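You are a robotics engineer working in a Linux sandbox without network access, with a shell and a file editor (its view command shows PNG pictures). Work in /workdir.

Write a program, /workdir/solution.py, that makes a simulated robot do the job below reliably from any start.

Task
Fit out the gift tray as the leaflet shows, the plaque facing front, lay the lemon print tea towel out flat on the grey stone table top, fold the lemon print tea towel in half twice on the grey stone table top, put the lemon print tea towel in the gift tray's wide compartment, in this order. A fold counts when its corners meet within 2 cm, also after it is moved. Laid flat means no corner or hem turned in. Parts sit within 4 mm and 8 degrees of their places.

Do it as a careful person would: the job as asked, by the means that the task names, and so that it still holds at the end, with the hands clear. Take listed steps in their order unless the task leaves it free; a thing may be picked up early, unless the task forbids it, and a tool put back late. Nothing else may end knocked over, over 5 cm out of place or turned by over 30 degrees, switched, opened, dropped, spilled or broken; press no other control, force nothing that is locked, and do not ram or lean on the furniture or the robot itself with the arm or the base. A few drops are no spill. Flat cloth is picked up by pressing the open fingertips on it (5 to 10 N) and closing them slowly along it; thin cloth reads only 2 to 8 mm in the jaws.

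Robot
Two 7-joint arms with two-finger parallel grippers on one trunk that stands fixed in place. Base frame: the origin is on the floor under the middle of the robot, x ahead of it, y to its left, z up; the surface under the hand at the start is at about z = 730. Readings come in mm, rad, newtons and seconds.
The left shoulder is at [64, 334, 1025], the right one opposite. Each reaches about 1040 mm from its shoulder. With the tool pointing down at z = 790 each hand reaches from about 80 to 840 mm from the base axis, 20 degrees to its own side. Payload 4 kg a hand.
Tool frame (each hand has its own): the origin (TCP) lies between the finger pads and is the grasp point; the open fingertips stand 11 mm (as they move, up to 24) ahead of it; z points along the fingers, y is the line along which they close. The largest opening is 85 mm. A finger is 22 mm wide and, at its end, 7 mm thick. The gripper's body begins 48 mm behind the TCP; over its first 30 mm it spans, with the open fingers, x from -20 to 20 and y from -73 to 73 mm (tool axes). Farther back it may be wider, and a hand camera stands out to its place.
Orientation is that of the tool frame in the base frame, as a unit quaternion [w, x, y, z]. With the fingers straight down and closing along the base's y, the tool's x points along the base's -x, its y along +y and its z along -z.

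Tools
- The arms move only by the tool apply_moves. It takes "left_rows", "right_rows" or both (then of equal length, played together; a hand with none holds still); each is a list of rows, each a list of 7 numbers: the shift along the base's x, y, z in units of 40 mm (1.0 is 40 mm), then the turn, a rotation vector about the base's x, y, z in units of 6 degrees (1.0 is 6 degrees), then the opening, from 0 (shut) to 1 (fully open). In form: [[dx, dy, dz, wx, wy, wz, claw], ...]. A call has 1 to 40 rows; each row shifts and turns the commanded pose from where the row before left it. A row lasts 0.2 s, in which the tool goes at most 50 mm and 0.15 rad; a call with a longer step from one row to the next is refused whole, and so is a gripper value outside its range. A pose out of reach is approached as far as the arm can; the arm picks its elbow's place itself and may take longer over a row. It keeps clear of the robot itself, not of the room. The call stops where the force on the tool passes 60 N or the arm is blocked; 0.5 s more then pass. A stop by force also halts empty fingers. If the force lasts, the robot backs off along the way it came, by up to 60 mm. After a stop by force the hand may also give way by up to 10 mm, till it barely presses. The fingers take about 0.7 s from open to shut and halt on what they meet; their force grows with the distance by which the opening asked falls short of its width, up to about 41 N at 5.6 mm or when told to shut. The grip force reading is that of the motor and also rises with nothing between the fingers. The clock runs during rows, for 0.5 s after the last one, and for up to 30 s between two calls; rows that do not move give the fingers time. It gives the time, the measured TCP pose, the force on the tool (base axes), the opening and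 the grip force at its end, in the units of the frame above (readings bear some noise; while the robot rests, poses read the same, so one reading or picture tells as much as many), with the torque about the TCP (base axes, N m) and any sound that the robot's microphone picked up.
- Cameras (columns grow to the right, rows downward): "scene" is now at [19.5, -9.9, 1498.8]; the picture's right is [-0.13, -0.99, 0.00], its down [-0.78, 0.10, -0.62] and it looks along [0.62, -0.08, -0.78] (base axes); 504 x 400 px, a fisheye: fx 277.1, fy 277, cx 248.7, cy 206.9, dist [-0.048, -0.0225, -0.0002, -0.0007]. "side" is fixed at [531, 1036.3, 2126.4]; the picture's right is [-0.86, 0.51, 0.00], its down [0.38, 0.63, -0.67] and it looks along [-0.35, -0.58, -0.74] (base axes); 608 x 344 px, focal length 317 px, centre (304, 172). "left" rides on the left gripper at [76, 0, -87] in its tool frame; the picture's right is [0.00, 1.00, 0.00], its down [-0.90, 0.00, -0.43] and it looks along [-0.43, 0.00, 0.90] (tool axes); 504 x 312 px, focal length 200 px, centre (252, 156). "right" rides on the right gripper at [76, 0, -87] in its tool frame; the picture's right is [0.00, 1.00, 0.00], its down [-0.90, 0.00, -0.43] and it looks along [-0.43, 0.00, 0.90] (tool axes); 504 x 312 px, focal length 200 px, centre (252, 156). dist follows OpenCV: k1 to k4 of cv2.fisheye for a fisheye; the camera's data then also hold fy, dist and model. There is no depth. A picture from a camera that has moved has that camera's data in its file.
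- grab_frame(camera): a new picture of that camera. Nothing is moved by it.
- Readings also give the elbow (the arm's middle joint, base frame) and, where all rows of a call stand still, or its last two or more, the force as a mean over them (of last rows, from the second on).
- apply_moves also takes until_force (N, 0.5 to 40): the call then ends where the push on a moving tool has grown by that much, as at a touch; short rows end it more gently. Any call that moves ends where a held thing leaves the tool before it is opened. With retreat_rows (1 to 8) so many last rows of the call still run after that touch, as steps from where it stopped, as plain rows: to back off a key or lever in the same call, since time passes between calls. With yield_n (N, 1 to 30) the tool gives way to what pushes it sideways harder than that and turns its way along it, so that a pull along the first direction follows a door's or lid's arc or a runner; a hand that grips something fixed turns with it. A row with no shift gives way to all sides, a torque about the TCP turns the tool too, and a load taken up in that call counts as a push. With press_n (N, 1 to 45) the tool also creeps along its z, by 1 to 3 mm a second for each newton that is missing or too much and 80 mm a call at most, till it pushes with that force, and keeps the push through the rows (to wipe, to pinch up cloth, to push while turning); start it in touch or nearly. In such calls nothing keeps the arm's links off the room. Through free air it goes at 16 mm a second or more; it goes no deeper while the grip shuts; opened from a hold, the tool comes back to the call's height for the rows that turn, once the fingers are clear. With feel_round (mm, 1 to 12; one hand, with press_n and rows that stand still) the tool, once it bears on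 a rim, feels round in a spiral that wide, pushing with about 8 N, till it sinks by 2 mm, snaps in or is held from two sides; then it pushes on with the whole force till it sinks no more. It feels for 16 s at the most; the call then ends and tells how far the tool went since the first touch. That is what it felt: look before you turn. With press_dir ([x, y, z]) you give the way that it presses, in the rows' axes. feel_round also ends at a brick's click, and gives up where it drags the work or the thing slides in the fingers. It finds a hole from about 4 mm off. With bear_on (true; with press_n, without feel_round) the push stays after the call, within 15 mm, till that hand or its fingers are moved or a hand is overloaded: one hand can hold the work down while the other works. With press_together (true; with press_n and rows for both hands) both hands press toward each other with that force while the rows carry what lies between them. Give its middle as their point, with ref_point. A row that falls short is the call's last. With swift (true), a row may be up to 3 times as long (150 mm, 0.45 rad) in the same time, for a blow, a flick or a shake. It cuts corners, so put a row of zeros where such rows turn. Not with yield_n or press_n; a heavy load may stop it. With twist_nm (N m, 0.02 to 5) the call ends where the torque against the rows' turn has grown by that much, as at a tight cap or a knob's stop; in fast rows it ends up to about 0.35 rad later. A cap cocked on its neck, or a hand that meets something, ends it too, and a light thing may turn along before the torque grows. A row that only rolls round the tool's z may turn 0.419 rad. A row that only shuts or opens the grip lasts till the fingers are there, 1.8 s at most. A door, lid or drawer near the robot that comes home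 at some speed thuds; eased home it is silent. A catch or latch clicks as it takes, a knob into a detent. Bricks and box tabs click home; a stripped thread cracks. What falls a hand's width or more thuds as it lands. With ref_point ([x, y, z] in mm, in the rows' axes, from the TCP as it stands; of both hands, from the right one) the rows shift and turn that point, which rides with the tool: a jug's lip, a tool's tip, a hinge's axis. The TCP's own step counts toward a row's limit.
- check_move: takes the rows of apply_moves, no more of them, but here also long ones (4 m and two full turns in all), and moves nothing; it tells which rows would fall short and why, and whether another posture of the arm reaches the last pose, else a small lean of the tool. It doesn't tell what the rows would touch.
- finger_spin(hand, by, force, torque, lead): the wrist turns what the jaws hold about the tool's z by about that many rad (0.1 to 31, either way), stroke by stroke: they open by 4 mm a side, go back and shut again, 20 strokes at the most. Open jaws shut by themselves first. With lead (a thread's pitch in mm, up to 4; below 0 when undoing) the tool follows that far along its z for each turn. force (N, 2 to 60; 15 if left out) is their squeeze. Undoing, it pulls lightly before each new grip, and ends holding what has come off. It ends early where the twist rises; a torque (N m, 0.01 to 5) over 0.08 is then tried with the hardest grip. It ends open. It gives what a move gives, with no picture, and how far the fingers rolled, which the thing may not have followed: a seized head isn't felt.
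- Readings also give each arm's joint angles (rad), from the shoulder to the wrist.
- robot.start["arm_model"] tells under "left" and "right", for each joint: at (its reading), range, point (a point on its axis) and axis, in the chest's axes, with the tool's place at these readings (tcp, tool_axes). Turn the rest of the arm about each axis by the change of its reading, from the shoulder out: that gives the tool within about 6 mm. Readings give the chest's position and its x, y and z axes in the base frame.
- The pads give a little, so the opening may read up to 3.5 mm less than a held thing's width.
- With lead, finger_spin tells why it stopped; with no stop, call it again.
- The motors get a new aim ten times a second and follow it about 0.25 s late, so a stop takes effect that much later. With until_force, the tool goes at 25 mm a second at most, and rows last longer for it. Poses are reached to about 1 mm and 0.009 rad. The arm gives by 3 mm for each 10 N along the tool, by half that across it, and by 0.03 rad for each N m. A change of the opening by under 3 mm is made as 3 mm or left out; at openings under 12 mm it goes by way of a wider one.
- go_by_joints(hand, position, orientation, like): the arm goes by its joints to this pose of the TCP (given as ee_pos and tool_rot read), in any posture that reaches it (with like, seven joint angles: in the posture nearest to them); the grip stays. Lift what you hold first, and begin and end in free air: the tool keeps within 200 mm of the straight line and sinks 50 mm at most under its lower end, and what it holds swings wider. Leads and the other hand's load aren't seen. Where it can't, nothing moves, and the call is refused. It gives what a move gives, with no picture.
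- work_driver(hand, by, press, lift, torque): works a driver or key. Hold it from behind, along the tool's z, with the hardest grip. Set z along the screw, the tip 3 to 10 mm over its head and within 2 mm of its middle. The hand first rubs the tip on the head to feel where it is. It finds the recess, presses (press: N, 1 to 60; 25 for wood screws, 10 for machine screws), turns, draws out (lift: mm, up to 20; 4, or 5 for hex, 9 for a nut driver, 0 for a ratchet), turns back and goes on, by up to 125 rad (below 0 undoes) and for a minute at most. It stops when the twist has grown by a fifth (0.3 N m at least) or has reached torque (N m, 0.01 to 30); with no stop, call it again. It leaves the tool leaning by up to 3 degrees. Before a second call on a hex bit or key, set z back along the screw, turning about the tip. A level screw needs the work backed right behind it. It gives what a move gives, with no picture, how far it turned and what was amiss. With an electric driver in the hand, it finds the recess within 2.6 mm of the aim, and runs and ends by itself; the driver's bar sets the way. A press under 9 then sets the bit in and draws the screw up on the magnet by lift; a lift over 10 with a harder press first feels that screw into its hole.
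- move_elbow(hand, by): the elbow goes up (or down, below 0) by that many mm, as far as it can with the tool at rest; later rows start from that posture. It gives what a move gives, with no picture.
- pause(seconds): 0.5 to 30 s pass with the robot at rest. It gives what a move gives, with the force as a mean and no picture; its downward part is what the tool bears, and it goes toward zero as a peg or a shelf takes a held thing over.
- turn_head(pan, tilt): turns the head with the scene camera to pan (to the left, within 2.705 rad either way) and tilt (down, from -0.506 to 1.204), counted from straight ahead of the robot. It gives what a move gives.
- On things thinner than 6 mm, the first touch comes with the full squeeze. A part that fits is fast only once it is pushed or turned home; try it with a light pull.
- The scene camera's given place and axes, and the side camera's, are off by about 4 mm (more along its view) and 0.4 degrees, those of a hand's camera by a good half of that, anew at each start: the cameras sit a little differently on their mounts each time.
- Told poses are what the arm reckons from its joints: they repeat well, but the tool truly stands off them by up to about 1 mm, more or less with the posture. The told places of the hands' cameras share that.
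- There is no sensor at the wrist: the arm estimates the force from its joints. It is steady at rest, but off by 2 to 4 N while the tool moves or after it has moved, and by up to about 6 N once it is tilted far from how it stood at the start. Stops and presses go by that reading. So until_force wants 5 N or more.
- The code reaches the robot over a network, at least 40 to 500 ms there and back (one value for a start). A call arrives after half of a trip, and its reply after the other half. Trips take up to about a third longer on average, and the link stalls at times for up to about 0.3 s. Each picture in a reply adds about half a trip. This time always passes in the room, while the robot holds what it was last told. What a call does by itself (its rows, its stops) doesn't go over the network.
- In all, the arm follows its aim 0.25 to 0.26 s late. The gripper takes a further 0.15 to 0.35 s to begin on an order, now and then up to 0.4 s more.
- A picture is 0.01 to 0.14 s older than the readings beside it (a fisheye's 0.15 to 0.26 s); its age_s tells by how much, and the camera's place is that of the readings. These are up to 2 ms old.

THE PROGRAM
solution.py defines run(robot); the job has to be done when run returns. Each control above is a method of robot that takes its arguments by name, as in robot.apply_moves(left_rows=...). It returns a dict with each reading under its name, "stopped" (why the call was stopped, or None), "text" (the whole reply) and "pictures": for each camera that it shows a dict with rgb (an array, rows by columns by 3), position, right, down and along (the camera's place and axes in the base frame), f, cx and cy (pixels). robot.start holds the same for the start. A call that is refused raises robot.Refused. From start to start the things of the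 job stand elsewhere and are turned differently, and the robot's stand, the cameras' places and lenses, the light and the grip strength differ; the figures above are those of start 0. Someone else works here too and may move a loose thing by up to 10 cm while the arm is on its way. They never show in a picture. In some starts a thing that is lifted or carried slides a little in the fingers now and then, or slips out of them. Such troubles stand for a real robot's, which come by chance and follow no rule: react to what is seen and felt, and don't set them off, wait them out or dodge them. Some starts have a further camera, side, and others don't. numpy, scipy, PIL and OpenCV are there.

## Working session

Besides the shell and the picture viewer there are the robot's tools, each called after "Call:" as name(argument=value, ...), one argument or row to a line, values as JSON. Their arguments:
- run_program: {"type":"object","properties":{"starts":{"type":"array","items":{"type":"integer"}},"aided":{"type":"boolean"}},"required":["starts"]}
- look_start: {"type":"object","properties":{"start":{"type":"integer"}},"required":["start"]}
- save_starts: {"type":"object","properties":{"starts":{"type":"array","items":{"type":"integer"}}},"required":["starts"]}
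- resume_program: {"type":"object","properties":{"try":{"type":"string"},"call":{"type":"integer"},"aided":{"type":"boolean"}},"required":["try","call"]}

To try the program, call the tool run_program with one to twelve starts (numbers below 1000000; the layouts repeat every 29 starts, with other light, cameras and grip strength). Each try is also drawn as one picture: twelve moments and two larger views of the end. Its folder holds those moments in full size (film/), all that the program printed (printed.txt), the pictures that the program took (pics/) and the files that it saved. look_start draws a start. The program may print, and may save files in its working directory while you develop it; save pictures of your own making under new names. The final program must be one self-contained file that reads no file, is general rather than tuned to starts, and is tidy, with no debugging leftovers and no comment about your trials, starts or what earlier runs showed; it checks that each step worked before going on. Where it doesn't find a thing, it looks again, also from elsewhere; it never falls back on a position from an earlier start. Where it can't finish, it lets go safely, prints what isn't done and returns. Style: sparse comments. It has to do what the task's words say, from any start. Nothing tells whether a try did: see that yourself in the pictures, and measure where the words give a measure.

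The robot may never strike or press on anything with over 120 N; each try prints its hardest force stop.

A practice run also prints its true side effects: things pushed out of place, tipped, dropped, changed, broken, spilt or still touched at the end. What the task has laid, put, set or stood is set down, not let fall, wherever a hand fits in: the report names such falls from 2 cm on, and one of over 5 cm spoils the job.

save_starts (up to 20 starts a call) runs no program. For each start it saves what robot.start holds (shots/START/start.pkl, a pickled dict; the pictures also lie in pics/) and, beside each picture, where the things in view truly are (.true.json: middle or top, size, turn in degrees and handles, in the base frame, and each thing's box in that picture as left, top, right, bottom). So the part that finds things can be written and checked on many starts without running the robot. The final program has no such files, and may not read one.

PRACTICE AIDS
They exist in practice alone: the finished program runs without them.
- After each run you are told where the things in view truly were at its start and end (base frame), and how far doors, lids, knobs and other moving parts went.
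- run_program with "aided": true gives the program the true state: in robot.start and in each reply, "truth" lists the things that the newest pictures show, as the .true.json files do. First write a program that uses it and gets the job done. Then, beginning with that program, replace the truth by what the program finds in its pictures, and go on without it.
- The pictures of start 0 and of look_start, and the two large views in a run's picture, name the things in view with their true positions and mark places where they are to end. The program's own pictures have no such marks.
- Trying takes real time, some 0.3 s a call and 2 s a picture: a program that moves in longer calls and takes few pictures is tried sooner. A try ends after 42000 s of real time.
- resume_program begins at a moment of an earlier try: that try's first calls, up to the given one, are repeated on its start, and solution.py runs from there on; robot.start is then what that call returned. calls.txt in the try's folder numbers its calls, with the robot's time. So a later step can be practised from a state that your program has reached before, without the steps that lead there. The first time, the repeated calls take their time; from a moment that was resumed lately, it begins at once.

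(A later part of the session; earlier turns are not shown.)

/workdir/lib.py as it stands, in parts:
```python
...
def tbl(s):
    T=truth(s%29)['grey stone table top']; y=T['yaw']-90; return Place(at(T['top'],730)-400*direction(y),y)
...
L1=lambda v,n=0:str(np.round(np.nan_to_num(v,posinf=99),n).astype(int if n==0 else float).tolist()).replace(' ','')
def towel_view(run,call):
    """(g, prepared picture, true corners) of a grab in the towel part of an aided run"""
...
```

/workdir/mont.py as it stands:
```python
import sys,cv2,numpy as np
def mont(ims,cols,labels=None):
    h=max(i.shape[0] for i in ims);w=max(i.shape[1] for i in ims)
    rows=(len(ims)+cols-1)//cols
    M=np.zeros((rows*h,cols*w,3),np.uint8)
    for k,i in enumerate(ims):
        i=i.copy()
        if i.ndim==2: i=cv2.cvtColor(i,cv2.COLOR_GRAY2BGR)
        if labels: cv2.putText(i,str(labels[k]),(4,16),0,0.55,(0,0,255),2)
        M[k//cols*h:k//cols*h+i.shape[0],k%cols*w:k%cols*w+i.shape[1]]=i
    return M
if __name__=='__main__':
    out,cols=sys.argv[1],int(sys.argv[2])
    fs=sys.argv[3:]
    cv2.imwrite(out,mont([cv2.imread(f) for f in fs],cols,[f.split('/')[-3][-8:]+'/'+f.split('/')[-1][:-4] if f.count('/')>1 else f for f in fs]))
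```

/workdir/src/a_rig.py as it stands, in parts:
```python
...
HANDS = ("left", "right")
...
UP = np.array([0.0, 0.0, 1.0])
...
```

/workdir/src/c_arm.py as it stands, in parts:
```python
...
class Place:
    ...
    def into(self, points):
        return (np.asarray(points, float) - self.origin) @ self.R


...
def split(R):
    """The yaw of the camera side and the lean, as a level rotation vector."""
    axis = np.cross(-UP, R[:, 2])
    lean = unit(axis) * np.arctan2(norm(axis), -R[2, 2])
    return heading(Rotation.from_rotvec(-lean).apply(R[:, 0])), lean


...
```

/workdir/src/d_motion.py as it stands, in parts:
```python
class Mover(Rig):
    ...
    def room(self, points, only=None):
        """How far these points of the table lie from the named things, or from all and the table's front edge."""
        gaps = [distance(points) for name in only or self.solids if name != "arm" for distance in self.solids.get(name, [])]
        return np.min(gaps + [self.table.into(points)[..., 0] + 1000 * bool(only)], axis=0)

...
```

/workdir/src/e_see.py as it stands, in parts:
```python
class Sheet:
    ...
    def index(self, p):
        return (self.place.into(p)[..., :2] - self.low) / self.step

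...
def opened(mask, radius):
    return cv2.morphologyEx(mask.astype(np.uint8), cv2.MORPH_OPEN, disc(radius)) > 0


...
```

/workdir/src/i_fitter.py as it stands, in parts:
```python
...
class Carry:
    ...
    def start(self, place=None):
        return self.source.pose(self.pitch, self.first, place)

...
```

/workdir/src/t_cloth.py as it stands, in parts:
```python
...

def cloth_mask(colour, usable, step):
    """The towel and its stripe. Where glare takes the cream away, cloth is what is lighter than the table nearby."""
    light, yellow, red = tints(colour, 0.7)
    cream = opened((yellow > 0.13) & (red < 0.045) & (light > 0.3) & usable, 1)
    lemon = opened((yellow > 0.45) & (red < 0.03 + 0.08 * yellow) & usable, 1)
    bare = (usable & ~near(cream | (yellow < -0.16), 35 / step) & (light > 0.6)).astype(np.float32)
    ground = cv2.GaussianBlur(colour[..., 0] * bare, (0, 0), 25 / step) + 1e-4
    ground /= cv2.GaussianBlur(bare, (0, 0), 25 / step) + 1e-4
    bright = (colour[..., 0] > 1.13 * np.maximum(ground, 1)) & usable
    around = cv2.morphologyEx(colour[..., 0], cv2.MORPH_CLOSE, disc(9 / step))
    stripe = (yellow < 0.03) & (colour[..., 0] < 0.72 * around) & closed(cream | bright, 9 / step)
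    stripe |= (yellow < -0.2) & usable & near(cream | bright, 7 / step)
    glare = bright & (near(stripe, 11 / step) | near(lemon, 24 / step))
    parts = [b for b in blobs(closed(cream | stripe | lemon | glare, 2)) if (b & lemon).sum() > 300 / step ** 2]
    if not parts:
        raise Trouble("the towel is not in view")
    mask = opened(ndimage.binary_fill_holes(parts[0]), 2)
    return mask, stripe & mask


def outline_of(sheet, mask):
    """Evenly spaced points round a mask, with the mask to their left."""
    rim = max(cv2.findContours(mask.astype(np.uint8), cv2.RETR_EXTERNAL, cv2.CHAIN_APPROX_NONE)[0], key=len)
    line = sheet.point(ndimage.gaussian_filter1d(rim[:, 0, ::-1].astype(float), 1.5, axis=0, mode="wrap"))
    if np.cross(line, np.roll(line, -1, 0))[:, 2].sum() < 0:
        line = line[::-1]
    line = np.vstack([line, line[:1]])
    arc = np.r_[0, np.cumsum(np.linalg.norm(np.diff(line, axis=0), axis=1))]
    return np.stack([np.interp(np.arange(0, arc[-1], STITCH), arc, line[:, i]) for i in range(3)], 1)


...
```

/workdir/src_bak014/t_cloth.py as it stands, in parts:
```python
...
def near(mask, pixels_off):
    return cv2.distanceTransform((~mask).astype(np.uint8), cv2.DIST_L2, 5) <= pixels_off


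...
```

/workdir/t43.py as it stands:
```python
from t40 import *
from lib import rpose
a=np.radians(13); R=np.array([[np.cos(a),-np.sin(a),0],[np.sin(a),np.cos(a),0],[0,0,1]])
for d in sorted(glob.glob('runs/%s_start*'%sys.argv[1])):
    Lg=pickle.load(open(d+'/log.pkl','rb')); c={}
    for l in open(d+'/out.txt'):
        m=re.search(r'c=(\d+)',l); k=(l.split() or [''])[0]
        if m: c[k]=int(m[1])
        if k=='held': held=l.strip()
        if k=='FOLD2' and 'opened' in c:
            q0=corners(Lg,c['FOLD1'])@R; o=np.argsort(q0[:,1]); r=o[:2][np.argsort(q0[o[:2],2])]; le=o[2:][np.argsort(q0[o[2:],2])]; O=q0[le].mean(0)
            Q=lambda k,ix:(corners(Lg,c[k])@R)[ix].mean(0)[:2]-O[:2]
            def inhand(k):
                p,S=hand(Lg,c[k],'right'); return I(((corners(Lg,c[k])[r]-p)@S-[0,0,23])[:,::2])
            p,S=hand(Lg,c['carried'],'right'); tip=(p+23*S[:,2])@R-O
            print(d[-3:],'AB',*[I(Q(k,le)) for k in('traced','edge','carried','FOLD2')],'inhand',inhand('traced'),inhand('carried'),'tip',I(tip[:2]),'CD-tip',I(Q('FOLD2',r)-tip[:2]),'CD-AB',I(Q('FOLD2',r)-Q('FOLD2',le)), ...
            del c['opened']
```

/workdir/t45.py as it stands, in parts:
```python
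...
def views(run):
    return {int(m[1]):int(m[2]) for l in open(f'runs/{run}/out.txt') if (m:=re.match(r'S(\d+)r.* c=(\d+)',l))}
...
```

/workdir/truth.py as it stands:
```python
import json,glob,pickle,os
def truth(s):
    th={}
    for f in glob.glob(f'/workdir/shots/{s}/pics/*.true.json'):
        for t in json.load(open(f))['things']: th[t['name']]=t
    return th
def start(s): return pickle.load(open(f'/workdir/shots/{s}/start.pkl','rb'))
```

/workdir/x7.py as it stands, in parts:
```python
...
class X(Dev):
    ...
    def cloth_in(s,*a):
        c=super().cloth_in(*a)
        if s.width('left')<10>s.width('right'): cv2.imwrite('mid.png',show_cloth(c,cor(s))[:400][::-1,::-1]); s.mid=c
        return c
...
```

```bash
cd /workdir && cat build.py; cat dev.py 2>/dev/null | head -120; cat tw.sh; cat ed.py
```

```text
"""build.py EXP [RUN CALL]: solution.py from src + dev wrappers; embeds the state of RUN at CALL for a resume"""
import sys,glob,pickle,base64
txt=''.join(open(f).read() for f in sorted(glob.glob('src/[a-y]_*.py')))
state=None
if len(sys.argv)>2:
    from t8 import *
    run,call=sys.argv[2],int(sys.argv[3]); s=int(run.split('start')[1].split('_')[0]); Lg=pickle.load(open(f'runs/{run}/log.pkl','rb'))[:call]
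    state=next((e[2]['state'] for e in Lg[::-1] if 'state' in e[2]),None)
    if state is None:
        g=world(s%29); f=lambda p:(p.origin.tolist(),p.yaw); _,F=replay(run,Seer); o=[o for o in F if o[0]=='right'][-4]; prep(g,o)
        state=dict(table=f(g.table),tray=f(g.tray),board=f(g.board),leaflet=f(plc(LF[s%29])),mount=[0]*6,grey={'right':g.grey['right'].tolist()})
    st=start(s%29); state['start']={k:st[k] for k in ('arm_model','chest position','left_joint angles','right_joint angles')}; state['s']=s
txt+='\nSTATE=%r\n'%(state,)
open('solution.py','w').write(txt+''.join(open(f).read() for f in ('exp_head.py','exp_tray.py','exp_towel.py',sys.argv[1])))
from lib import *
class Fake:
    def __init__(s,st): s.start=st
def world(s):
    t=truth(s); g=Mover(Fake(start(s)))
    T=t['grey stone table top']; yaw=T['yaw']-90
    g.table=Place(at(T['top'],730)-390*direction(yaw),yaw)
    g.solids['room']=[box(g.table,(-2000,-1500,-800),(2000,-590,2000))]
    for n,k in (('wooden gift tray','tray'),('cup board','board'),('gift tray leaflet','leaflet')):
        if n not in t: print(s,"no",k); g.solids[k]=[box(g.table,(3000,0,0),(3001,1,1))]; continue
        o=t[n]; sz=np.array(o['size']); pl=Place(at(o['centre'],730),o['yaw'])
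        g.solids[k]=[box(pl,(-sz[0]/2,-sz[1]/2,-50),(sz[0]/2,sz[1]/2,sz[2]))]
    return g,t
def quat(R):
    x,y,z,w=Rotation.from_matrix(R).as_quat(); return [w,x,y,z]
def replay(run,cls=None):
    """yields (g, camera, prepared pic, file) for the pictures of a logged run"""
    import re
    s=int(run.split('start')[1].rstrip('/'))%29
    g0,t=world(s); g=(cls or Seer)(Fake(start(s))); g.table=g0.table; g.solids=g0.solids
    L=pickle.load(open(run+'/log.pkl','rb'))
    fs=sorted(f for f in glob.glob(run+'/pics/*.png') if '/000_' not in f)
    k=0
    for name,a,r,_ in L:
        g.now.update(r)
        if name=='grab_frame':
            f=fs[k]; k+=1
            yield g,a['camera'],g.prepared(a['camera'],loadpic(f)),f
def u8(c): return np.clip(c*150,0,255).astype(np.uint8)[::-1,::-1,::-1].copy()
def show_cloth(c,crop=True,extra=()):
    im=np.clip(c.colour*150,0,255).astype(np.uint8)[...,::-1].copy(); im[~c.seen]//=3
    e=cv2.morphologyEx(c.mask.astype(np.uint8),cv2.MORPH_GRADIENT,np.ones((2,2)))>0; im[e]=(255,0,255)
    ix=lambda p:np.round(c.sheet.index(p)[...,::-1]).astype(np.int32)
    for k,h in enumerate(c.hems):
        cv2.polylines(im,[ix(h.line)],False,[(0,0,255),(0,255,0),(255,255,0),(0,160,255),(255,255,255)][min(k,4)],1)
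        p,d=along_line(h.line,h.length/2); cv2.line(im,tuple(map(int,ix(p))),tuple(map(int,ix(p+left_of(d)*min(h.side,1.5)*20))),(0,0,0),1)
    for n in c.corners: cv2.circle(im,tuple(map(int,ix(n.tip))),5,(0,0,255),1)
    for p in extra: cv2.drawMarker(im,tuple(map(int,ix(np.array(p)))),(0,0,0),cv2.MARKER_TILTED_CROSS,8)
    if crop:
        w=crop if crop is not True else 300; m=ix(c.middle); im=cv2.getRectSubPix(im,(w,w),(float(m[0]),float(m[1])))
    return im[::-1,::-1].copy()
# tw.sh RUN [starts]: towel part of the logs, compact
r=$1; shift
for d in $( [ $# -gt 0 ] && for s in $@; do echo runs/${r}_start$s; done || ls -d runs/${r}_start* ); do echo -n "== ${d##*start} "; sed -n "/^${FROM:-TOWEL}/,\$p" $d/out.txt | sed '/^S[0-9]/s/\[\[.*\]\]//; s/ c=.* r=[0-9]*//; s/ 8[45]\.[0-9] 8[45]\.[0-9]//; s/^\(S[0-9]*\)r a=/\1 /; s/\(hem=[0-9.]*\|n=[0-3]\) [01]\.[0-9]*$/\1/; s/ hem=1.00//; s/ cost [-0-9.]*//; s/ left / /; s/ swing [-0-9]*//; s/\/[0-9]*//g; s/, /,/g; s/lay flap /f/; s/ span / /; s/ yaw / /; s/\.0\([],]\)/\1/g; s/put_down \(Trouble\|Slipped\): \(the\|a\)/PD/' | cut -c1-150 | grep -v '^  !\|^TOWEL\|stretched\|^   pinch\|^   carried\|^  File\|^    [a-z~^ ]' | tr '\n' '|' | sed 's/  */ /g'; echo; done
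def sub(f,a,b):
    f='/workdir/'+f; t=open(f).read(); assert t.count(a)==1,(f,a,t.count(a)); open(f,'w').write(t.replace(a,b))
def cut(f,a,z,b):
    """replace from a up to (not including) z"""
    f='/workdir/'+f; t=open(f).read(); assert t.count(a)==1,(f,a,t.count(a)); i=t.index(a); j=t.index(z,i+len(a)) if z else len(t); open(f,'w').write(t[:i]+b+t[j:])
```

```bash
cd /workdir && cat lib.py t44.py t45.py; wc -l fake.py; python3 -c "
import pickle,numpy as np
s=pickle.load(open('shots/0/start.pkl','rb'))
np.set_printoptions(precision=3,suppress=True)
for h in ('left','right'):
    m=s['arm_model'][h]
    for k in m: print(h,k,np.round(np.array(m[k]),3).tolist())
"
```

```text
import glob,json,pickle,os,sys
exec(''.join(open(f).read() for f in sorted(glob.glob('/workdir/src/[a-y]_*.py'))))
from mont import mont
from truth import truth,start
def loadpic(f):
    p=json.load(open(f[:-4]+'.json'))
    p={k:(np.array(v,float) if isinstance(v,list) else v) for k,v in p.items()}
    p['rgb']=cv2.imread(f)[...,::-1].copy()
    return p
def lastrun(k=-1): return sorted(glob.glob('/workdir/runs/*'),key=lambda f:int(os.path.basename(f).split('_')[0]))[k]
def ortho(pic,c,half,res,z):
    a=np.arange(-half,half,res)
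    X,Y=np.meshgrid(c[0]-a,c[1]-a,indexing='ij')
    uv=project(pic,np.stack([X,Y,X*0+z],-1)).astype(np.float32)
    return cv2.remap(pic['rgb'],uv[...,0],uv[...,1],cv2.INTER_CUBIC)[...,::-1].copy()
def tbl(s):
    T=truth(s%29)['grey stone table top']; y=T['yaw']-90; return Place(at(T['top'],730)-400*direction(y),y)
def rpose(r,h):
    w,x,y,z=r[h+'_tool_rot']; return np.array(r[h+'_ee_pos']),Rotation.from_quat([x,y,z,w]).as_matrix()
class Still:
    def __init__(s,st): s.start=st
def replay(run,cls,s=None):
    """yields (g, camera, prepared picture, log entry) for each grab_frame of a run"""
    s=int(run.split('start')[1]) if s is None else s; g=cls(Still(start(s%29))); L=pickle.load(open(f'/workdir/runs/{run}/log.pkl','rb'))
    fs=[f for f in sorted(glob.glob(f'/workdir/runs/{run}/pics/*.png')) if not os.path.basename(f).startswith('000')]; k=0; out=[]
    for e in L:
        g.now.update(e[2])
        if e[0]=='grab_frame':
            if k<len(fs): out.append((e[1]['camera'],fs[k],dict(g.now),e))
            k+=1
    return g,out
def prep(g,o): g.now=o[2]; return g.prepared(o[0],loadpic(o[1]))
def err(a,b): return np.r_[b.into(a.origin)[:2],wrap(a.yaw-b.yaw)].round(1).tolist() if a is not None else None
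def plc(o): return Place(at(o['centre'],730),o['yaw'])
NAMES={'divider':'tray divider','plaque':'gift plaque','candle':'citrus candle','green cup':'green gift cup','yellow cup':'yellow gift cup','blue cup':'blue gift cup'}
def tagged(run,cls=None):
    """(g, tag, prepared picture getter, truth) for the right camera's pictures of an aided tray run"""
    s=int(run.split('start')[1]); g,F=replay(run,cls or Finder); g.set_table(tbl(s)); L=pickle.load(open(f'/workdir/runs/{run}/log.pkl','rb'))
    g.mount=next((e[2]['mount'] for e in L if 'mount' in e[2]),np.zeros(6)); T=dict(truth(s%29))
    for o in F:
        T.update({t['name']:t for t in o[3][2].get('truth',[])})
        if o[0]!='right': continue
        g.set_tray(plc(T['wooden gift tray'])); g.set_board(plc(T['cup board']))
        if 'right' not in g.grey: prep(g,o)
        yield g,o[3][2].get('tag',('',)),(lambda o=o:remounted(prep(g,o),g.mount)),dict(T)
L1=lambda v,n=0:str(np.round(np.nan_to_num(v,posinf=99),n).astype(int if n==0 else float).tolist()).replace(' ','')
def towel_view(run,call):
    """(g, prepared picture, true corners) of a grab in the towel part of an aided run"""
    s=int(run.split('start')[1].split('_')[0]); Lg=pickle.load(open(f'/workdir/runs/{run}/log.pkl','rb'))
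    fs=[f for f in sorted(glob.glob(f'/workdir/runs/{run}/pics/*.png')) if not os.path.basename(f).startswith('000')]
    idx=[i+1 for i,e in enumerate(Lg) if e[0]=='grab_frame']; fs=fs[-len(idx):]; g=Packer(Still(start(s%29)))
    for e in Lg[:call]: g.now.update(e[2])
    e=Lg[call-1]; S=e[2]['state']; g.set_table(Place(*S['table'])); g.set_tray(Place(*S['tray'])); g.set_board(Place(*S['board'])); g.leaflet=Place(*S['leaflet'])
    g.solids["leaflet"]=[easel(g.leaflet,(-215,-104,-50),(215,96,270),26)]; g.mount=np.array(S['mount'],float); g.grey={k:np.array(v) for k,v in S['grey'].items()}; g.pack=S.get('pack') and Place(*S['pack'])
    t=[o for o in e[2].get('truth') or [] if 'towel' in o['name']]
    return g,g.prepared(e[1]['camera'],loadpic(fs[idx.index(call)])),np.array(t[0]['own_corners']) if t else None
from t40 import *
from lib import *
st=start(0); print(np.round(st['arm_model']['left']['range'],2).tolist(),np.round(st['arm_model']['right']['range'],2).tolist())
for a in sys.argv[2:]:
    s,n=map(int,a.split(':')); Lg=pickle.load(open(f'runs/{sys.argv[1]}_start{s}/log.pkl','rb')); last=-99; k=0
    for i,e in enumerate(Lg):
        if 'out of reach' in e[2]['text'] or 'blocked' in str(e[2].get('stopped')):
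            if i-last>25 and k<n:
                k+=1; t=[l for l in e[2]['text'].split('\n') if 'reach' in l or 'blocked' in l][0]
                print(s,i+1,[x[0] for x in e[1] if 'rows' in x],len(next(iter(e[1].values()))),t[:330])
                for h in HANDS:
                    if h+'_rows' in e[1]: print('    ',h,L1(next(x[2] for x in Lg[:i][::-1] if h+'_elbow' in x[2])[h+'_joint angles'],2),'->',L1(e[2][h+'_joint angles'],2),I(e[2][h+'_ee_pos']),I(e[2][h+'_elbow']))
            last=i
from lib import *
import re
def views(run):
    return {int(m[1]):int(m[2]) for l in open(f'runs/{run}/out.txt') if (m:=re.match(r'S(\d+)r.* c=(\d+)',l))}
if __name__=='__main__':
    ims=[]
    for s,n in ((151,7),(151,26),(150,22),(155,9),(153,11),(149,6)):
        run=f'070_start{s}'; g,pic=towel_view(run,views(run)[n]); c=g.cloth_in([pic]); li,y,r=tints(c.colour,0.7)
        k=int(c.sheet.index(c.middle)[1]); cr=lambda a:a[30:350,max(k-160,0):k+160][::-1,::-1]
        ims+=[cr(cv2.applyColorMap(np.clip((y+.05)*850,0,255).astype(np.uint8),cv2.COLORMAP_JET)),cr(cv2.applyColorMap(np.clip((li-.6)*255,0,255).astype(np.uint8),cv2.COLORMAP_JET))]
        t=c.seen&~near(c.mask,20)&near(c.mask,60)&(g.table.into(c.sheet.points)[...,0]>5); print(s,n,'cloth',L1(np.percentile(y[c.mask&~c.stripe],[10,25,50]),2),'table',L1(np.percentile(y[t],[1,50,99]),2))
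    cv2.imwrite('v/b.png',mont([cv2.resize(i,(256,256)) for i in ims],6,['']*12))
52 fake.py
left at [0.855, 0.382, 0.052, 1.396, -0.019, 1.364, 2.34]
left range [[-3.054, 3.054], [-2.199, 2.199], [-3.054, 3.054], [0.035, 2.531], [-3.054, 3.054], [-2.042, 2.042], [-3.054, 3.054]]
left point [[60.0, 330.0, -128.4], [64.1, 333.5, 0.0], [120.3, 278.6, 195.2], [167.2, 215.0, 390.3], [304.4, 63.9, 347.5], [376.3, -10.8, 325.8], [376.4, -10.8, 158.4]]
left axis [[0.0, 0.0, -1.0], [0.754, 0.656, 0.0], [0.245, -0.281, 0.928], [0.722, 0.692, 0.019], [0.68, -0.704, -0.205], [0.719, 0.695, 0.001], [0.001, 0.0, -1.0]]Traceback (most recent call last):
    return bound(*args, **kwds)
numpy._core._exceptions._UFuncOutputCastingError: Cannot cast ufunc 'multiply' output from dtype('float64') to dtype('bool') with casting rule 'same_kind'

During handling of the above exception, another exception occurred:

Traceback (most recent call last):
  File "<string>", line 7, in <module>
    for k in m: print(h,k,np.round(np.array(m[k]),3).tolist())
                          ~~~~~~~~^^^^^^^^^^^^^^^^^^
numpy._core._exceptions._UFuncOutputCastingError: Cannot cast ufunc 'multiply' output from dtype('float64') to dtype('bool') with casting rule 'same_kind'
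```

```bash
cd /workdir && python3 -c "
import pickle,numpy as np
s=pickle.load(open('shots/0/start.pkl','rb'))
m=s['arm_model']['left']
for k in m:
    if k not in ('at','range','point','axis'): print(k,m[k])
print(s['arm_model']['right'])
"; cat exp_head.py exp_towel.py; wc exp_tray.py
```

```text
slides [False, False, False, False, False, False, False]
tcp [376.5, -10.8, 16.3]
tool_axes [[-1.0, 0.0013, -0.001], [0.0013, 1.0, 0.0002], [0.001, 0.0002, -1.0]]
{'at': [-0.05323, 0.21782, 0.54786, 1.52193, -0.11554, 1.43449, -2.53352], 'range': [[-3.05433, 3.05433], [-2.19911, 2.19911], [-3.05433, 3.05433], [0.03491, 2.53073], [-3.05433, 3.05433], [-2.04204, 2.04204], [-3.05433, 3.05433]], 'point': [[60.0, -330.0, -128.4], [59.7, -335.4, 0.0], [104.8, -344.2, 205.4], [153.7, -341.3, 410.1], [326.9, -453.7, 380.9], [413.3, -513.3, 366.5], [413.4, -512.9, 199.0]], 'axis': [[0.0, 0.0, 1.0], [0.0532, 0.9986, 0.0], [-0.2158, 0.0115, -0.9764], [0.5533, 0.8254, -0.1125], [-0.8142, 0.5644, 0.1366], [0.5699, 0.8217, 0.0017], [-0.0004, -0.0018, 1.0]], 'slides': [False, False, False, False, False, False, False], 'tcp': [413.5, -512.6, 57.0], 'tool_axes': [[-1.0, -0.0016, -0.0004], [-0.0016, 1.0, 0.0018], [0.0004, 0.0018, -1.0]]}
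import time,pickle
LOG=[]; TRUTH={}
_call=Rig.call
OUT=open('out.txt','w')
def P(*a): print(*a,file=OUT,flush=True)
def call(self,name,**a):
    t=time.time(); r=_call(self,name,**a)
    for o in r.get('truth') or []: TRUTH[o['name']]=o
    LOG.append((name,a,{k:v for k,v in r.items() if k!='pictures'},time.time()-t))
    if name=='grab_frame': pickle.dump(LOG,open('log.pkl','wb'))
    odd=[l[:130] for l in r['text'].split('\n') if 'short' in l or ('stopped' in l and 'as was asked' not in l)]
    if odd and name!='check_move': P('  !',len(LOG),odd)
    return r
Rig.call=call
def thing(g,n):
    for o in g.robot.start.get('truth') or []: TRUTH.setdefault(o['name'],o)
    for t in TRUTH.values():
        if n in t['name']: return t
NAMES={'divider':'tray divider','plaque':'gift plaque','candle':'citrus candle','green cup':'green gift cup','yellow cup':'yellow gift cup','blue cup':'blue gift cup'}
def err(a,b): return np.r_[b.into(a.origin)[:2],wrap(a.yaw-b.yaw)].round(1).tolist() if a is not None else None
def plc(o): return Place(at(o['centre'],730),o['yaw'])
def true_place(g,part):
    o=thing(g,NAMES[part.name]); return Place(o['centre'],o['yaw']-(90 if part is PLAQUE else 0),o['tilt'] if o['tilt']>10 else 0)
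def L(v,n=1): return np.round(v,n).tolist()
T0=time.time()
def guarded(f):
    def run(robot):
        try: f(robot)
        except Exception:
            import traceback; P(traceback.format_exc()[-200:])
        pickle.dump(LOG,open('log.pkl','wb'))
    return run
def tw(g): return thing(g,'towel')
def cor(g): return np.array(tw(g)['own_corners'])
T0=time.time()
def say(g,m):
    P('%s c=%d t=%.0f r=%.0f'%(m,len(LOG),g.now['time'],time.time()-T0),(g.table.into(cor(g))).round().astype(int).tolist(),tw(g)['lies_open'],g.width('left'),g.width('right'))
def show_cloth(c,extra=()):
    im=np.clip(c.colour*150,0,255).astype(np.uint8)[...,::-1].copy(); im[~c.seen]//=3
    ix=lambda p:tuple(int(v) for v in np.round(c.sheet.index(p)[::-1]))
    for p,h in zip(c.outline,c.hemmed):
        if not h: cv2.circle(im,ix(p),1,(255,0,255),-1)
    for n in c.tips: cv2.circle(im,ix(n.tip),7,(0,0,255) if n.true else (255,255,255),2)
    for p in extra: cv2.drawMarker(im,ix(np.array(p)),(0,0,0),cv2.MARKER_TILTED_CROSS,9,1)
    return im
def calls():
    return len(LOG)
class Dev(TrayDev,Packer):
    n=0; im=None
    def frame(s,c):
        r=super().frame(c); f=lambda p:(p.origin.tolist(),p.yaw)
        if getattr(s,'towel',0): LOG[-1][2]['state']=dict(table=f(s.table),tray=f(s.tray),board=f(s.board),leaflet=f(s.leaflet),pack=s.pack and f(s.pack),mount=s.mount.tolist(),grey={k:v.tolist() for k,v in s.grey.items()})
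        return r
    def save(s):
        k=int(np.clip(s.last.sheet.index(s.last.middle)[1]-204,0,s.im.shape[1]-407)); cv2.imwrite('cloth_%02d.png'%s.n,s.im[:400,k:k+407][::-1,::-1])
    def cloth_seen(s,*a,**k):
        c=super().cloth_seen(*a,**k); s.n+=1; s.last=c; s.im=show_cloth(c,cor(s)); s.save()
        q=c.corners; say(s,'S%d%s a=%.2f n=%d'%(s.n,a[0][0],c.area/LONG/SHORT,len(q))+(' %s %s hem=%.2f'%([round(norm(a.tip-b.tip)) for a,b in zip(q,q[1:]+q[:1])],[round(c.blunt(k)) for k in q],c.hemmed.mean()) if len(q)==4 else ''))
        return c
    def pinch(s,poses,*a,**k):
        for h,pose in poses.items() if s.im is not None else ():
            tip=pose[0]+TIP*pose[1][:,2]; ix=lambda p:tuple(int(v) for v in np.round(s.last.sheet.index(p)[::-1]))
            o=(a[0] if a else PINCH)/2+3
            for e in (o,-o): cv2.line(s.im,ix(tip+e*pose[1][:,1]-11*unit(at(pose[1][:,0],0))),ix(tip+e*pose[1][:,1]+11*unit(at(pose[1][:,0],0))),(255,0,0) if h=='left' else (0,0,0),3)
            s.save()
        w=super().pinch(poses,*a,**k); P('   pinch',*['%s %s/%.0f'%(h,s.width(h),s.now[h+'_grasp_force']) for h in poses]); return w
    def slide(s,name,a,b,*k):
        n=len(LOG); tr=lambda:plc(thing(s,'wooden gift' if name=='tray' else 'cup board')); e0=err(a,tr()); r=super().slide(name,a,b,*k)
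        P('   slid',name,'seen',e0,round(norm(a.origin-b.origin)),round(wrap(b.yaw-a.yaw)),'F',max(round(norm(e[2].get(h+'_contact_force',0))) for e in LOG[n:] for h in HANDS),'MISS'*(r is a)); return r
    def carry(s,ways,*a,**k):
        r=super().carry(ways,*a,**k)
        if k: P('   stretched',[s.width(h) for h in ways],'%.0f'%norm(s.tip('left')-s.tip('right')),'taut' if r else '')
        return r
    def lay_anew(s,line,lift):
        P('   lay flap %.0f cost %.1f span %.0f yaw %.0f swing %.0f'%(line.flap,line.cost,norm(np.subtract(*line.ends)),wrap(lift.place.yaw-s.table.yaw),lift.swing)); super().lay_anew(line,lift)
    def smooth(s,a,b): P('   smooth %.0f %.0f'%(a,norm(b[0]-b[1]))); super().smooth(a,b)
    def loosen(s,c): P('   loosen'); super().loosen(c)
    def put_down(s):
        import traceback; P('   put_down',traceback.format_exc().split('\n')[-2][11:]); super().put_down()
def gaps(g):
    c=cor(g); return sorted(round(norm(c[i]-c[j])) for i in range(4) for j in range(i))
class Again:
    def __init__(s,robot):
        s.r=robot; s.start=dict(robot.start); s.start.update(robot.pause(seconds=0.5)); now=dict(s.start); s.start.update(STATE['start']); s.now=now
        s.start['pictures']={'scene':{'position':np.array([20,0,1499.])}}; s.start['truth']=robot.start.get('truth')
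    def __getattr__(s,k): return getattr(s.r,k)
def resumed(robot,cls=Dev):
    r=Again(robot); g=cls(r); g.now.update(r.now); S=STATE
    g.set_table(Place(*S['table'])); g.set_tray(Place(*S['tray'])); g.set_board(Place(*S['board'])); g.leaflet=Place(*S['leaflet'])
    g.solids["leaflet"]=[easel(g.leaflet,(-215,-104,-50),(215,96,270),26)]; g.mount=np.array(S['mount'],float); g.grey={k:np.array(v) for k,v in S['grey'].items()}
    g.towel=1; g.pack=S.get('pack') and Place(*S['pack'])
    for p in PARTS: g.note(p,g.seat(p))
    return g
  28  148 2010 exp_tray.py
```

```bash
cd /workdir && python3 t42.py 070 | cut -c1-170; python3 t43.py 070 | cut -c1-230; cat > t46.py <<'E'
from lib import *
import collections
for d in sorted(glob.glob('runs/070_*')):
    Lg=pickle.load(open(d+'/log.pkl','rb')); o=[]
    for h in HANDS:
        J=np.array([e[2][h+'_joint angles'] for e in Lg if h+'_joint angles' in e[2]])
        o+=[L1(np.percentile(abs(J[:,2]),[90,99,100]),1),L1(np.percentile(abs(J[:,4]),[90,99,100]),1),L1(J[:,1].min(),2)]
    s=int(d.split('start')[1]); t=tbl(s); print(s,*o,round(t.yaw),L1(t.into([64,-334,0])[:2]))
E
python3 t46.py
```

```text
145 1 [[223,-157],[-221,-144],[225,151],[-221,163]] dy flat [13,11] pinched [6,6] hung [8,12] lean [0,0]
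145 1 [[222,-160],[-220,-148],[227,154],[-222,160]] dy flat [12,6] pinched [6,3] hung [7,5] lean [0,0]
147 1 [[220,-147],[-226,-160],[224,164],[-218,151]] dy flat [-12,-13] pinched [-14,-17] hung [-14,-15] lean [0,0]
147 1 [[218,-162],[-225,-141],[225,143],[-223,165]] dy flat [21,22] pinched [18,17] hung [15,19] lean [0,0]
150 1 [[224,-153],[-225,-145],[205,139],[-222,165]] dy flat [8,26] pinched [5,23] hung [5,21] lean [0,-1]
150 1 [[213,-143],[-223,-157],[220,154],[-217,158]] dy flat [-14,4] pinched [-17,1] hung [-13,4] lean [0,0]
151 1 [[225,-162],[-227,-151],[229,153],[-225,163]] dy flat [11,10] pinched [8,6] hung [16,11] lean [0,0]
151 1 [[223,-155],[-227,-158],[227,159],[-222,153]] dy flat [-3,-6] pinched [-12,-15] hung [-5,-14] lean [0,0]
151 1 [[226,-153],[-223,-136],[212,154],[-219,160]] dy flat [17,6] pinched [8,8] hung [14,17] lean [0,0]
153 1 [[222,-157],[-224,-152],[230,151],[-223,163]] dy flat [5,12] pinched [-3,1] hung [-1,4] lean [0,0]
155 1 [[219,-143],[-226,-152],[214,163],[-219,154]] dy flat [-9,-9] pinched [-10,-15] hung [-12,-19] lean [0,0]
145 AB [4,-5] [22,-13] [23,-9] [21,-7] inhand [[-28,-27],[-24,-29]] [[-27,-27],[-24,-27]] tip [33,-57] CD-tip [-22,34] CD-AB [-10,-16] held [35,39] s [21,188] 217 slid [[5,-50],[13,-68]]
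147 AB [16,-2] [17,-5] [12,-16] [12,-13] inhand [[-41,-6],[-44,-26]] [[-42,-9],[-40,-25]] tip [52,-36] CD-tip [-28,41] CD-AB [12,17] held [35,27] s [22,170] 212 slid [[-5,9],[17,-56]]
147 AB [6,-5] [11,-10] [13,-5] [14,-5] inhand [[-24,-25],[-27,-16]] [[-24,-25],[-27,-14]] tip [33,-41] CD-tip [-13,39] CD-AB [6,3] held [33,32] s [24,188] 213 slid [[-91,-1],[1,-65]]
150 AB [3,-4] [7,-10] [9,-2] [2,-3] inhand [[-24,-27],[-23,-24]] [[-22,-28],[-24,-22]] tip [27,-39] CD-tip [-29,29] CD-AB [-4,-7] held [32,25] s [22,196] 222 slid [[35,13],[10,-4]]
151 AB [4,-5] [6,-7] [6,-4] [2,-5] inhand [[-22,-27],[-24,-22]] [[-22,-27],[-24,-24]] tip [34,-39] CD-tip [-28,31] CD-AB [3,-2] held [34,28] s [23,196] 224 slid [[-10,-3],[11,-1]]
151 AB [3,-9] [5,-11] [3,-11] [0,-10] inhand [[-17,-30],[-21,-28]] [[-18,-31],[-22,-25]] tip [13,-41] CD-tip [-12,-9] CD-AB [1,-40] held [35,35] s [21,198] 222 slid [[0,-2],[7,-65]]
152 AB [17,-9] [18,-13] [18,-8] [14,-6] inhand [[-17,-31],[-17,-31]] [[-18,-29],[-18,-31]] tip [27,-50] CD-tip [-19,34] CD-AB [-7,-10] held [36,32] s [22,199] 220 slid [[-7,-86],[7,-64]]
153 AB [13,-11] [14,-13] [16,-12] [14,-14] inhand [[-19,-26],[-19,-28]] [[-19,-28],[-19,-27]] tip [34,-53] CD-tip [2,46] CD-AB [22,7] held [36,36] s [22,199] 225 slid [[2,-11],[3,-64]]
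155 AB [6,0] [7,0] [12,-1] [7,2] inhand [[-37,-24],[-44,-3]] [[-37,-22],[-42,-9]] tip [29,-46] CD-tip [-24,36] CD-AB [-2,-12] held [35,26] s [24,174] 209 slid [[-9,-1],[-3,-15]]
145 [0.7,0.7,1.0] [0.3,0.9,1.0] -0.19 [0.5,0.9,1.1] [0.5,0.8,1.0] -0.24 1 [-170,38]
146 [2.2,2.2,2.2] [1.1,1.1,1.1] 0.01 [0.5,0.8,1.0] [0.4,0.8,1.0] 0.01 3 [-186,-236]
147 [0.7,0.7,1.2] [0.4,0.9,1.0] -0.18 [0.6,0.9,1.1] [0.5,0.8,0.8] -0.3 -4 [-122,16]
148 [0.7,0.7,0.8] [0.2,0.2,0.2] 0.27 [0.8,1.0,1.2] [0.4,0.7,0.9] 0.16 5 [-184,-110]
149 [0.8,0.8,1.1] [0.3,0.6,0.9] -0.14 [2.8,3.0,3.0] [0.7,0.9,1.0] -1.21 4 [-150,99]
150 [0.7,0.7,0.9] [0.3,0.6,0.8] -0.22 [0.6,1.0,1.0] [0.4,0.9,0.9] -0.36 2 [-148,-19]
151 [0.5,0.8,1.0] [0.4,0.9,1.0] -0.18 [0.6,0.9,1.2] [0.4,1.0,1.1] -0.34 1 [-171,-223]
152 [0.7,0.7,0.7] [0.7,1.1,1.2] 0.21 [0.5,0.9,1.3] [0.8,1.1,1.1] -0.22 -5 [-129,-69]
153 [0.3,0.8,0.9] [0.4,0.9,1.0] -0.13 [0.6,1.0,1.2] [0.5,1.1,1.1] -0.04 2 [-208,-250]
154 [0.4,0.4,0.5] [0.1,0.2,0.3] 0.26 [2.7,3.0,3.1] [2.7,3.0,3.0] -1.9 0 [-128,-269]
155 [0.5,0.7,0.8] [0.4,0.7,0.8] -0.18 [0.6,0.9,1.0] [0.6,1.0,1.2] -0.26 2 [-142,-273]
156 [0.7,0.7,0.8] [0.3,0.6,0.6] 0.01 [2.7,2.9,2.9] [1.0,1.0,1.0] -1.27 -5 [-130,118]
```

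```bash
cd /workdir && cat src/b_cam.py src/e_see.py
```

```text
def project(pic, points):
    """Pixels of base-frame points; far outside the picture for those behind the camera."""
    d = np.asarray(points, float) - pic["position"]
    x, y, z = d @ pic["right"], d @ pic["down"], d @ pic["along"]
    if pic.get("model") == "fisheye":
        r = np.hypot(x, y) + 1e-9
        t = np.arctan2(r, z)
        k = pic["dist"]
        s = t * (1 + k[0] * t ** 2 + k[1] * t ** 4 + k[2] * t ** 6 + k[3] * t ** 8) / r
        seen = t < 1.05
    else:
        s = 1 / np.maximum(z, 1e-3)
        seen = z > 5
    uv = np.stack([pic["cx"] + pic["f"] * s * x, pic["cy"] + pic.get("fy", pic["f"]) * s * y], -1) - 0.5
    return np.where(seen[..., None], uv, -1e4)


def rays(pic, uv):
    uv = np.asarray(uv, float) + 0.5
    x, y = (uv[..., 0] - pic["cx"]) / pic["f"], (uv[..., 1] - pic["cy"]) / pic.get("fy", pic["f"])
    if pic.get("model") == "fisheye":
        r = np.hypot(x, y) + 1e-9
        k, t = pic["dist"], r
        for _ in range(12):
            t = np.minimum(r / (1 + k[0] * t ** 2 + k[1] * t ** 4 + k[2] * t ** 6 + k[3] * t ** 8), 1.4)
        x, y = x * np.tan(t) / r, y * np.tan(t) / r
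    return x[..., None] * pic["right"] + y[..., None] * pic["down"] + pic["along"]


def on_level(pic, uv, z):
    """Where the rays through these pixels meet the level z."""
    d = rays(pic, uv)
    return pic["position"] + d * ((z - pic["position"][2]) / np.minimum(d[..., 2], -1e-3))[..., None]


class Sheet:
    """A level grid for pictures drawn from straight above."""

    def __init__(self, place, low, high, step):
        self.place, self.low, self.step = place, np.array(low, float), step
        a, b = np.meshgrid(*(np.arange(low[i], high[i], step) for i in (0, 1)), indexing="ij")
        self.points = place.out(np.stack([a, b, 0 * a], -1))

    def index(self, p):
        return (self.place.into(p)[..., :2] - self.low) / self.step

    def point(self, index):
        flat = np.asarray(index, float) * self.step + self.low
        return self.place.out(np.concatenate([flat, 0 * flat[..., :1]], -1))

    def sample(self, image, p):
        index = self.index(p)
        values = ndimage.map_coordinates(np.asarray(image, np.float32), index.reshape(-1, 2).T, order=1)
        return values.reshape(index.shape[:-1])

    def glare(self, colour):
        return cv2.GaussianBlur(colour[..., 2], (0, 0), 16 / self.step)

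    def draw(self, pics, height=0.0):
        """Colours at this height, each from the picture that shows the spot best, and where there are any."""
        points = self.points + height * UP
        colour, best = np.ones(points.shape, np.float32), np.zeros(points.shape[:2])
        for pic in pics:
            uv = project(pic, points).astype(np.float32)
            line = pic["position"] - points
            far = np.linalg.norm(line, axis=-1)
            worth = cv2.remap(pic["free"], uv[..., 0], uv[..., 1], cv2.INTER_NEAREST) * (line[..., 2] / far) ** 2 / far
            seen = cv2.remap(pic["colour"], uv[..., 0], uv[..., 1], cv2.INTER_CUBIC, borderMode=cv2.BORDER_REPLICATE)
            if len(pics) > 1:
                worth /= 1 + 60 * np.maximum(self.glare(seen) - 1.08, 0)
            colour[worth > best] = seen[worth > best]
            best = np.maximum(best, worth)
        return np.maximum(colour, 0.01), best > 0


def pixels(pic):
    rows, columns = pic["rgb"].shape[:2]
    return np.stack(np.meshgrid(np.arange(columns), np.arange(rows)), -1)


def free_of(pic, points, radii):
    """The pixels that none of these spheres cover."""
    small = rays(pic, pixels(pic)[1::3, 1::3])
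    small /= np.linalg.norm(small, axis=-1, keepdims=True)
    line = points - pic["position"]
    far = np.linalg.norm(line, axis=-1)
    outside = far > radii + 12
    reach = np.cos(np.arcsin(radii[outside] / far[outside]))
    free = ~(small @ (line / far[:, None])[outside].T > reach).any(-1)
    free = cv2.erode(free.astype(np.uint8), np.ones((3, 3)))
    return cv2.resize(free, pic["rgb"].shape[1::-1], interpolation=cv2.INTER_NEAREST)


def grey_of(rgb):
    """The commonest nearly grey colour among these pixels."""
    rgb = rgb[(rgb.min(-1) > 40) & (rgb.max(-1) < 250)].astype(float)
    cast = np.log(rgb[:, [0, 2]] / rgb[:, [1]])
    middle = np.zeros(2)
    for radius in (0.22, 0.12, 0.07, 0.05):
        near = np.linalg.norm(cast - middle, axis=1) < radius
        if near.sum() < 50:
            return np.full(3, 150.0)
        middle = np.median(cast[near], 0)
    return np.median(rgb[near], 0)


def tints(colour, blur=0.0):
    """How light, how much more yellow than blue, and how much more red than green."""
    r, g, b = np.moveaxis(cv2.GaussianBlur(colour, (0, 0), blur) if blur else colour, -1, 0)
    light = (r + g + b) / 3
    return light, ((r + g) / 2 - b) / (light + 0.05), (r - g) / (r + g + 0.1)


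def disc(radius):
    r = max(int(round(radius)), 1)
    return cv2.getStructuringElement(cv2.MORPH_ELLIPSE, (2 * r + 1, 2 * r + 1))


def opened(mask, radius):
    return cv2.morphologyEx(mask.astype(np.uint8), cv2.MORPH_OPEN, disc(radius)) > 0


def closed(mask, radius):
    return cv2.morphologyEx(mask.astype(np.uint8), cv2.MORPH_CLOSE, disc(radius)) > 0


def near(mask, pixels_off):
    return cv2.distanceTransform((~mask).astype(np.uint8), cv2.DIST_L2, 5) <= pixels_off


def blobs(mask, least=1):
    """The connected parts of a mask, the largest first."""
    labels, _ = ndimage.label(mask)
    sizes = np.bincount(labels.ravel())[1:]
    return [labels == i + 1 for i in np.argsort(-sizes)[:25] if sizes[i] >= least]


class Seer(Mover):
    """Adds to each picture its colours relative to the table's grey, and what the arms leave free."""

    def __init__(self, robot):
        super().__init__(robot)
        self.grey = {}

    def prepared(self, camera, pic):
        pic = dict(pic)
        for key in ("position", "right", "down", "along"):
            pic[key] = np.array(pic[key], float)
        points, radii = [], []
        for h in HANDS:
            (p, R), hand = self.pose(h), hand_balls(self.width(h))
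            hand = hand[(hand[:, 2] > -90) | (h != camera)]
            points.append(hand[:, :3] @ R.T + p)
            radii.append(hand[:, 3] + (2 if h == camera else 8))
            if h != camera:
                joints = [p - HAND_LENGTH * R[:, 2], self.now[h + "_elbow"], self.arm[h].shoulder]
                points += [np.linspace(a, b, 12) for a, b in zip(joints, joints[1:])]
                radii.append(np.full(24, 58.0))
        pic["free"] = free_of(pic, np.vstack(points), np.concatenate(radii))
        spots = on_level(pic, pixels(pic)[::3, ::3], self.floor())
        bare = (box(self.table, (20, -570, -5), (600, 570, 5))(spots) < 0) & (self.room(spots + UP) > 20)
        rgb = pic["rgb"][::3, ::3][bare & (pic["free"][::3, ::3] > 0)]
        if camera not in self.grey:
            self.grey[camera] = grey_of(rgb)
        colour = rgb / self.grey[camera]
        grey = colour[np.ptp(colour, axis=1) < 0.07 * colour[:, 1], 1]
        level = np.median(grey) if len(grey) > 500 else 1.0
        pic["colour"] = (pic["rgb"] / self.grey[camera] / level).astype(np.float32)
        return pic

    def frame(self, camera):
        return self.prepared(camera, super().frame(camera))
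```

```bash
cd /workdir && sed -i 's/g,pic=towel_view/g,pic,_=towel_view/' t45.py && python3 t45.py
```

```text
151 7 cloth [0.1,0.12,0.14] table [-0.02,-0.0,0.02]
151 26 cloth [0.1,0.13,0.16] table [-0.02,-0.0,0.01]
150 22 cloth [0.1,0.14,0.19] table [-0.02,-0.0,0.01]
155 9 cloth [0.09,0.12,0.16] table [-0.02,-0.0,0.01]
153 11 cloth [0.11,0.16,0.22] table [-0.01,0.01,0.02]
149 6 cloth [0.12,0.15,0.17] table [-0.02,-0.0,0.39]
```

View /workdir/v/b.png

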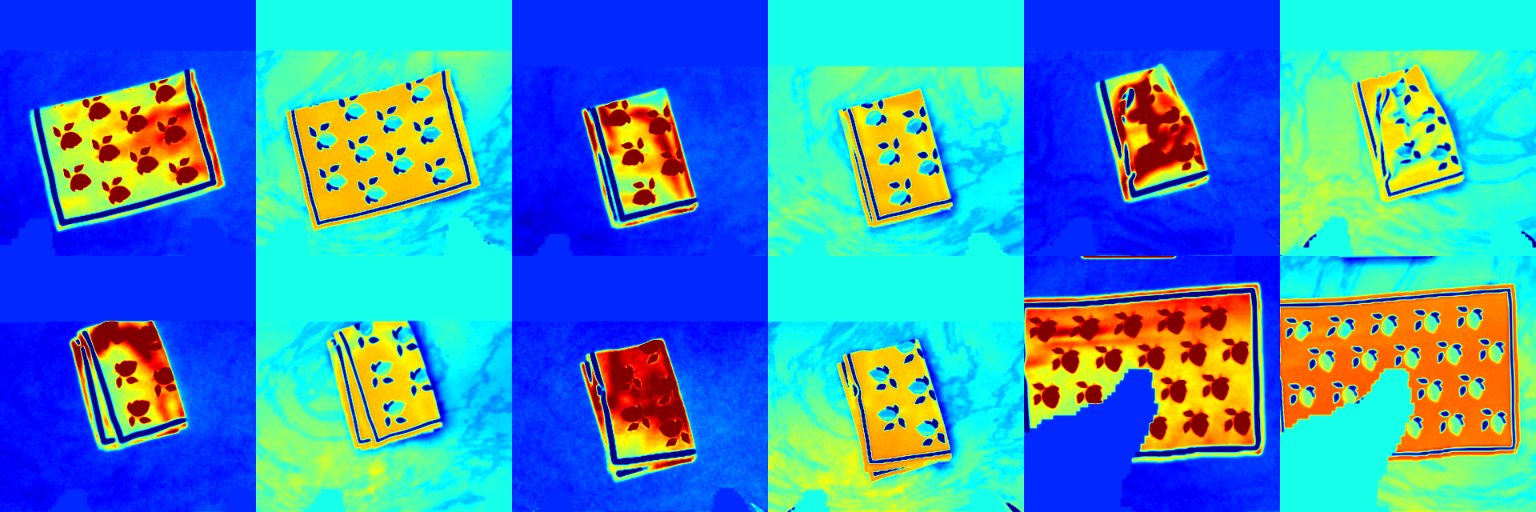

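```bash
cd /workdir && cat > t47.py <<'E'
import lib
from lib import *
from t45 import views
import inspect
src=open('src/t_cloth.py').read(); a=src.index('def cloth_mask'); b=src.index('def outline_of')
new=src[a:b].replace('glare = bright & (near(stripe, 11 / step) | near(lemon, 24 / step))','glare = bright & (near(stripe, 11 / step) | near(lemon, 24 / step) | (yellow > 0.055) & near(lemon, 75 / step))').replace('def cloth_mask','def mask2')
exec(new,lib.__dict__)
res=[]
for d in sorted(glob.glob('runs/070_*')+glob.glob('runs/06[0-4]_*')+glob.glob('runs/05[0-9]_*')):
    run=d[5:]
    try: V=views(run)
    except Exception: continue
    for n,c in list(V.items())[::2]:
        try: g,pic,_=towel_view(run,c); cl=g.cloth_in([pic])
        except Exception as e: continue
        allowed=(g.room(cl.sheet.points+2*UP)>0)|(g.table.into(cl.sheet.points)[...,0]<1)
        m,_=lib.mask2(cl.colour,cl.seen&allowed,1.5); diff=(m^cl.mask)
        im=np.clip(cl.colour*150,0,255).astype(np.uint8)[...,::-1].copy()
        for mm,col in ((cl.mask,(255,0,0)),(m,(0,0,255))): im[cv2.morphologyEx(mm.astype(np.uint8),cv2.MORPH_GRADIENT,np.ones((2,2)))>0]=col
        k=cl.sheet.index(cl.middle); res.append((int(opened(diff,1).sum()),run[-6:]+':%d'%n,cv2.getRectSubPix(im,(340,340),(float(k[1]),float(k[0])))[::-1,::-1]))
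res.sort(key=lambda r:-r[0]); print(len(res),[r[0] for r in res[:40]])
cv2.imwrite('v/b.png',mont([cv2.resize(r[2],(256,256)) for r in res[:18]],6,[r[1] for r in res[:18]]))
E
time python3 t47.py
```

```text
117 [2684, 2347, 1453, 1216, 1047, 1013, 779, 741, 685, 538, 503, 314, 242, 132, 95, 84, 59, 53, 48, 17, 15, 14, 8, 5, 5, 5, 5, 0, 0, 0, 0, 0, 0, 0, 0, 0, 0, 0, 0, 0]
real	1m41.259s
user	1m39.794s
sys	0m1.299s
```

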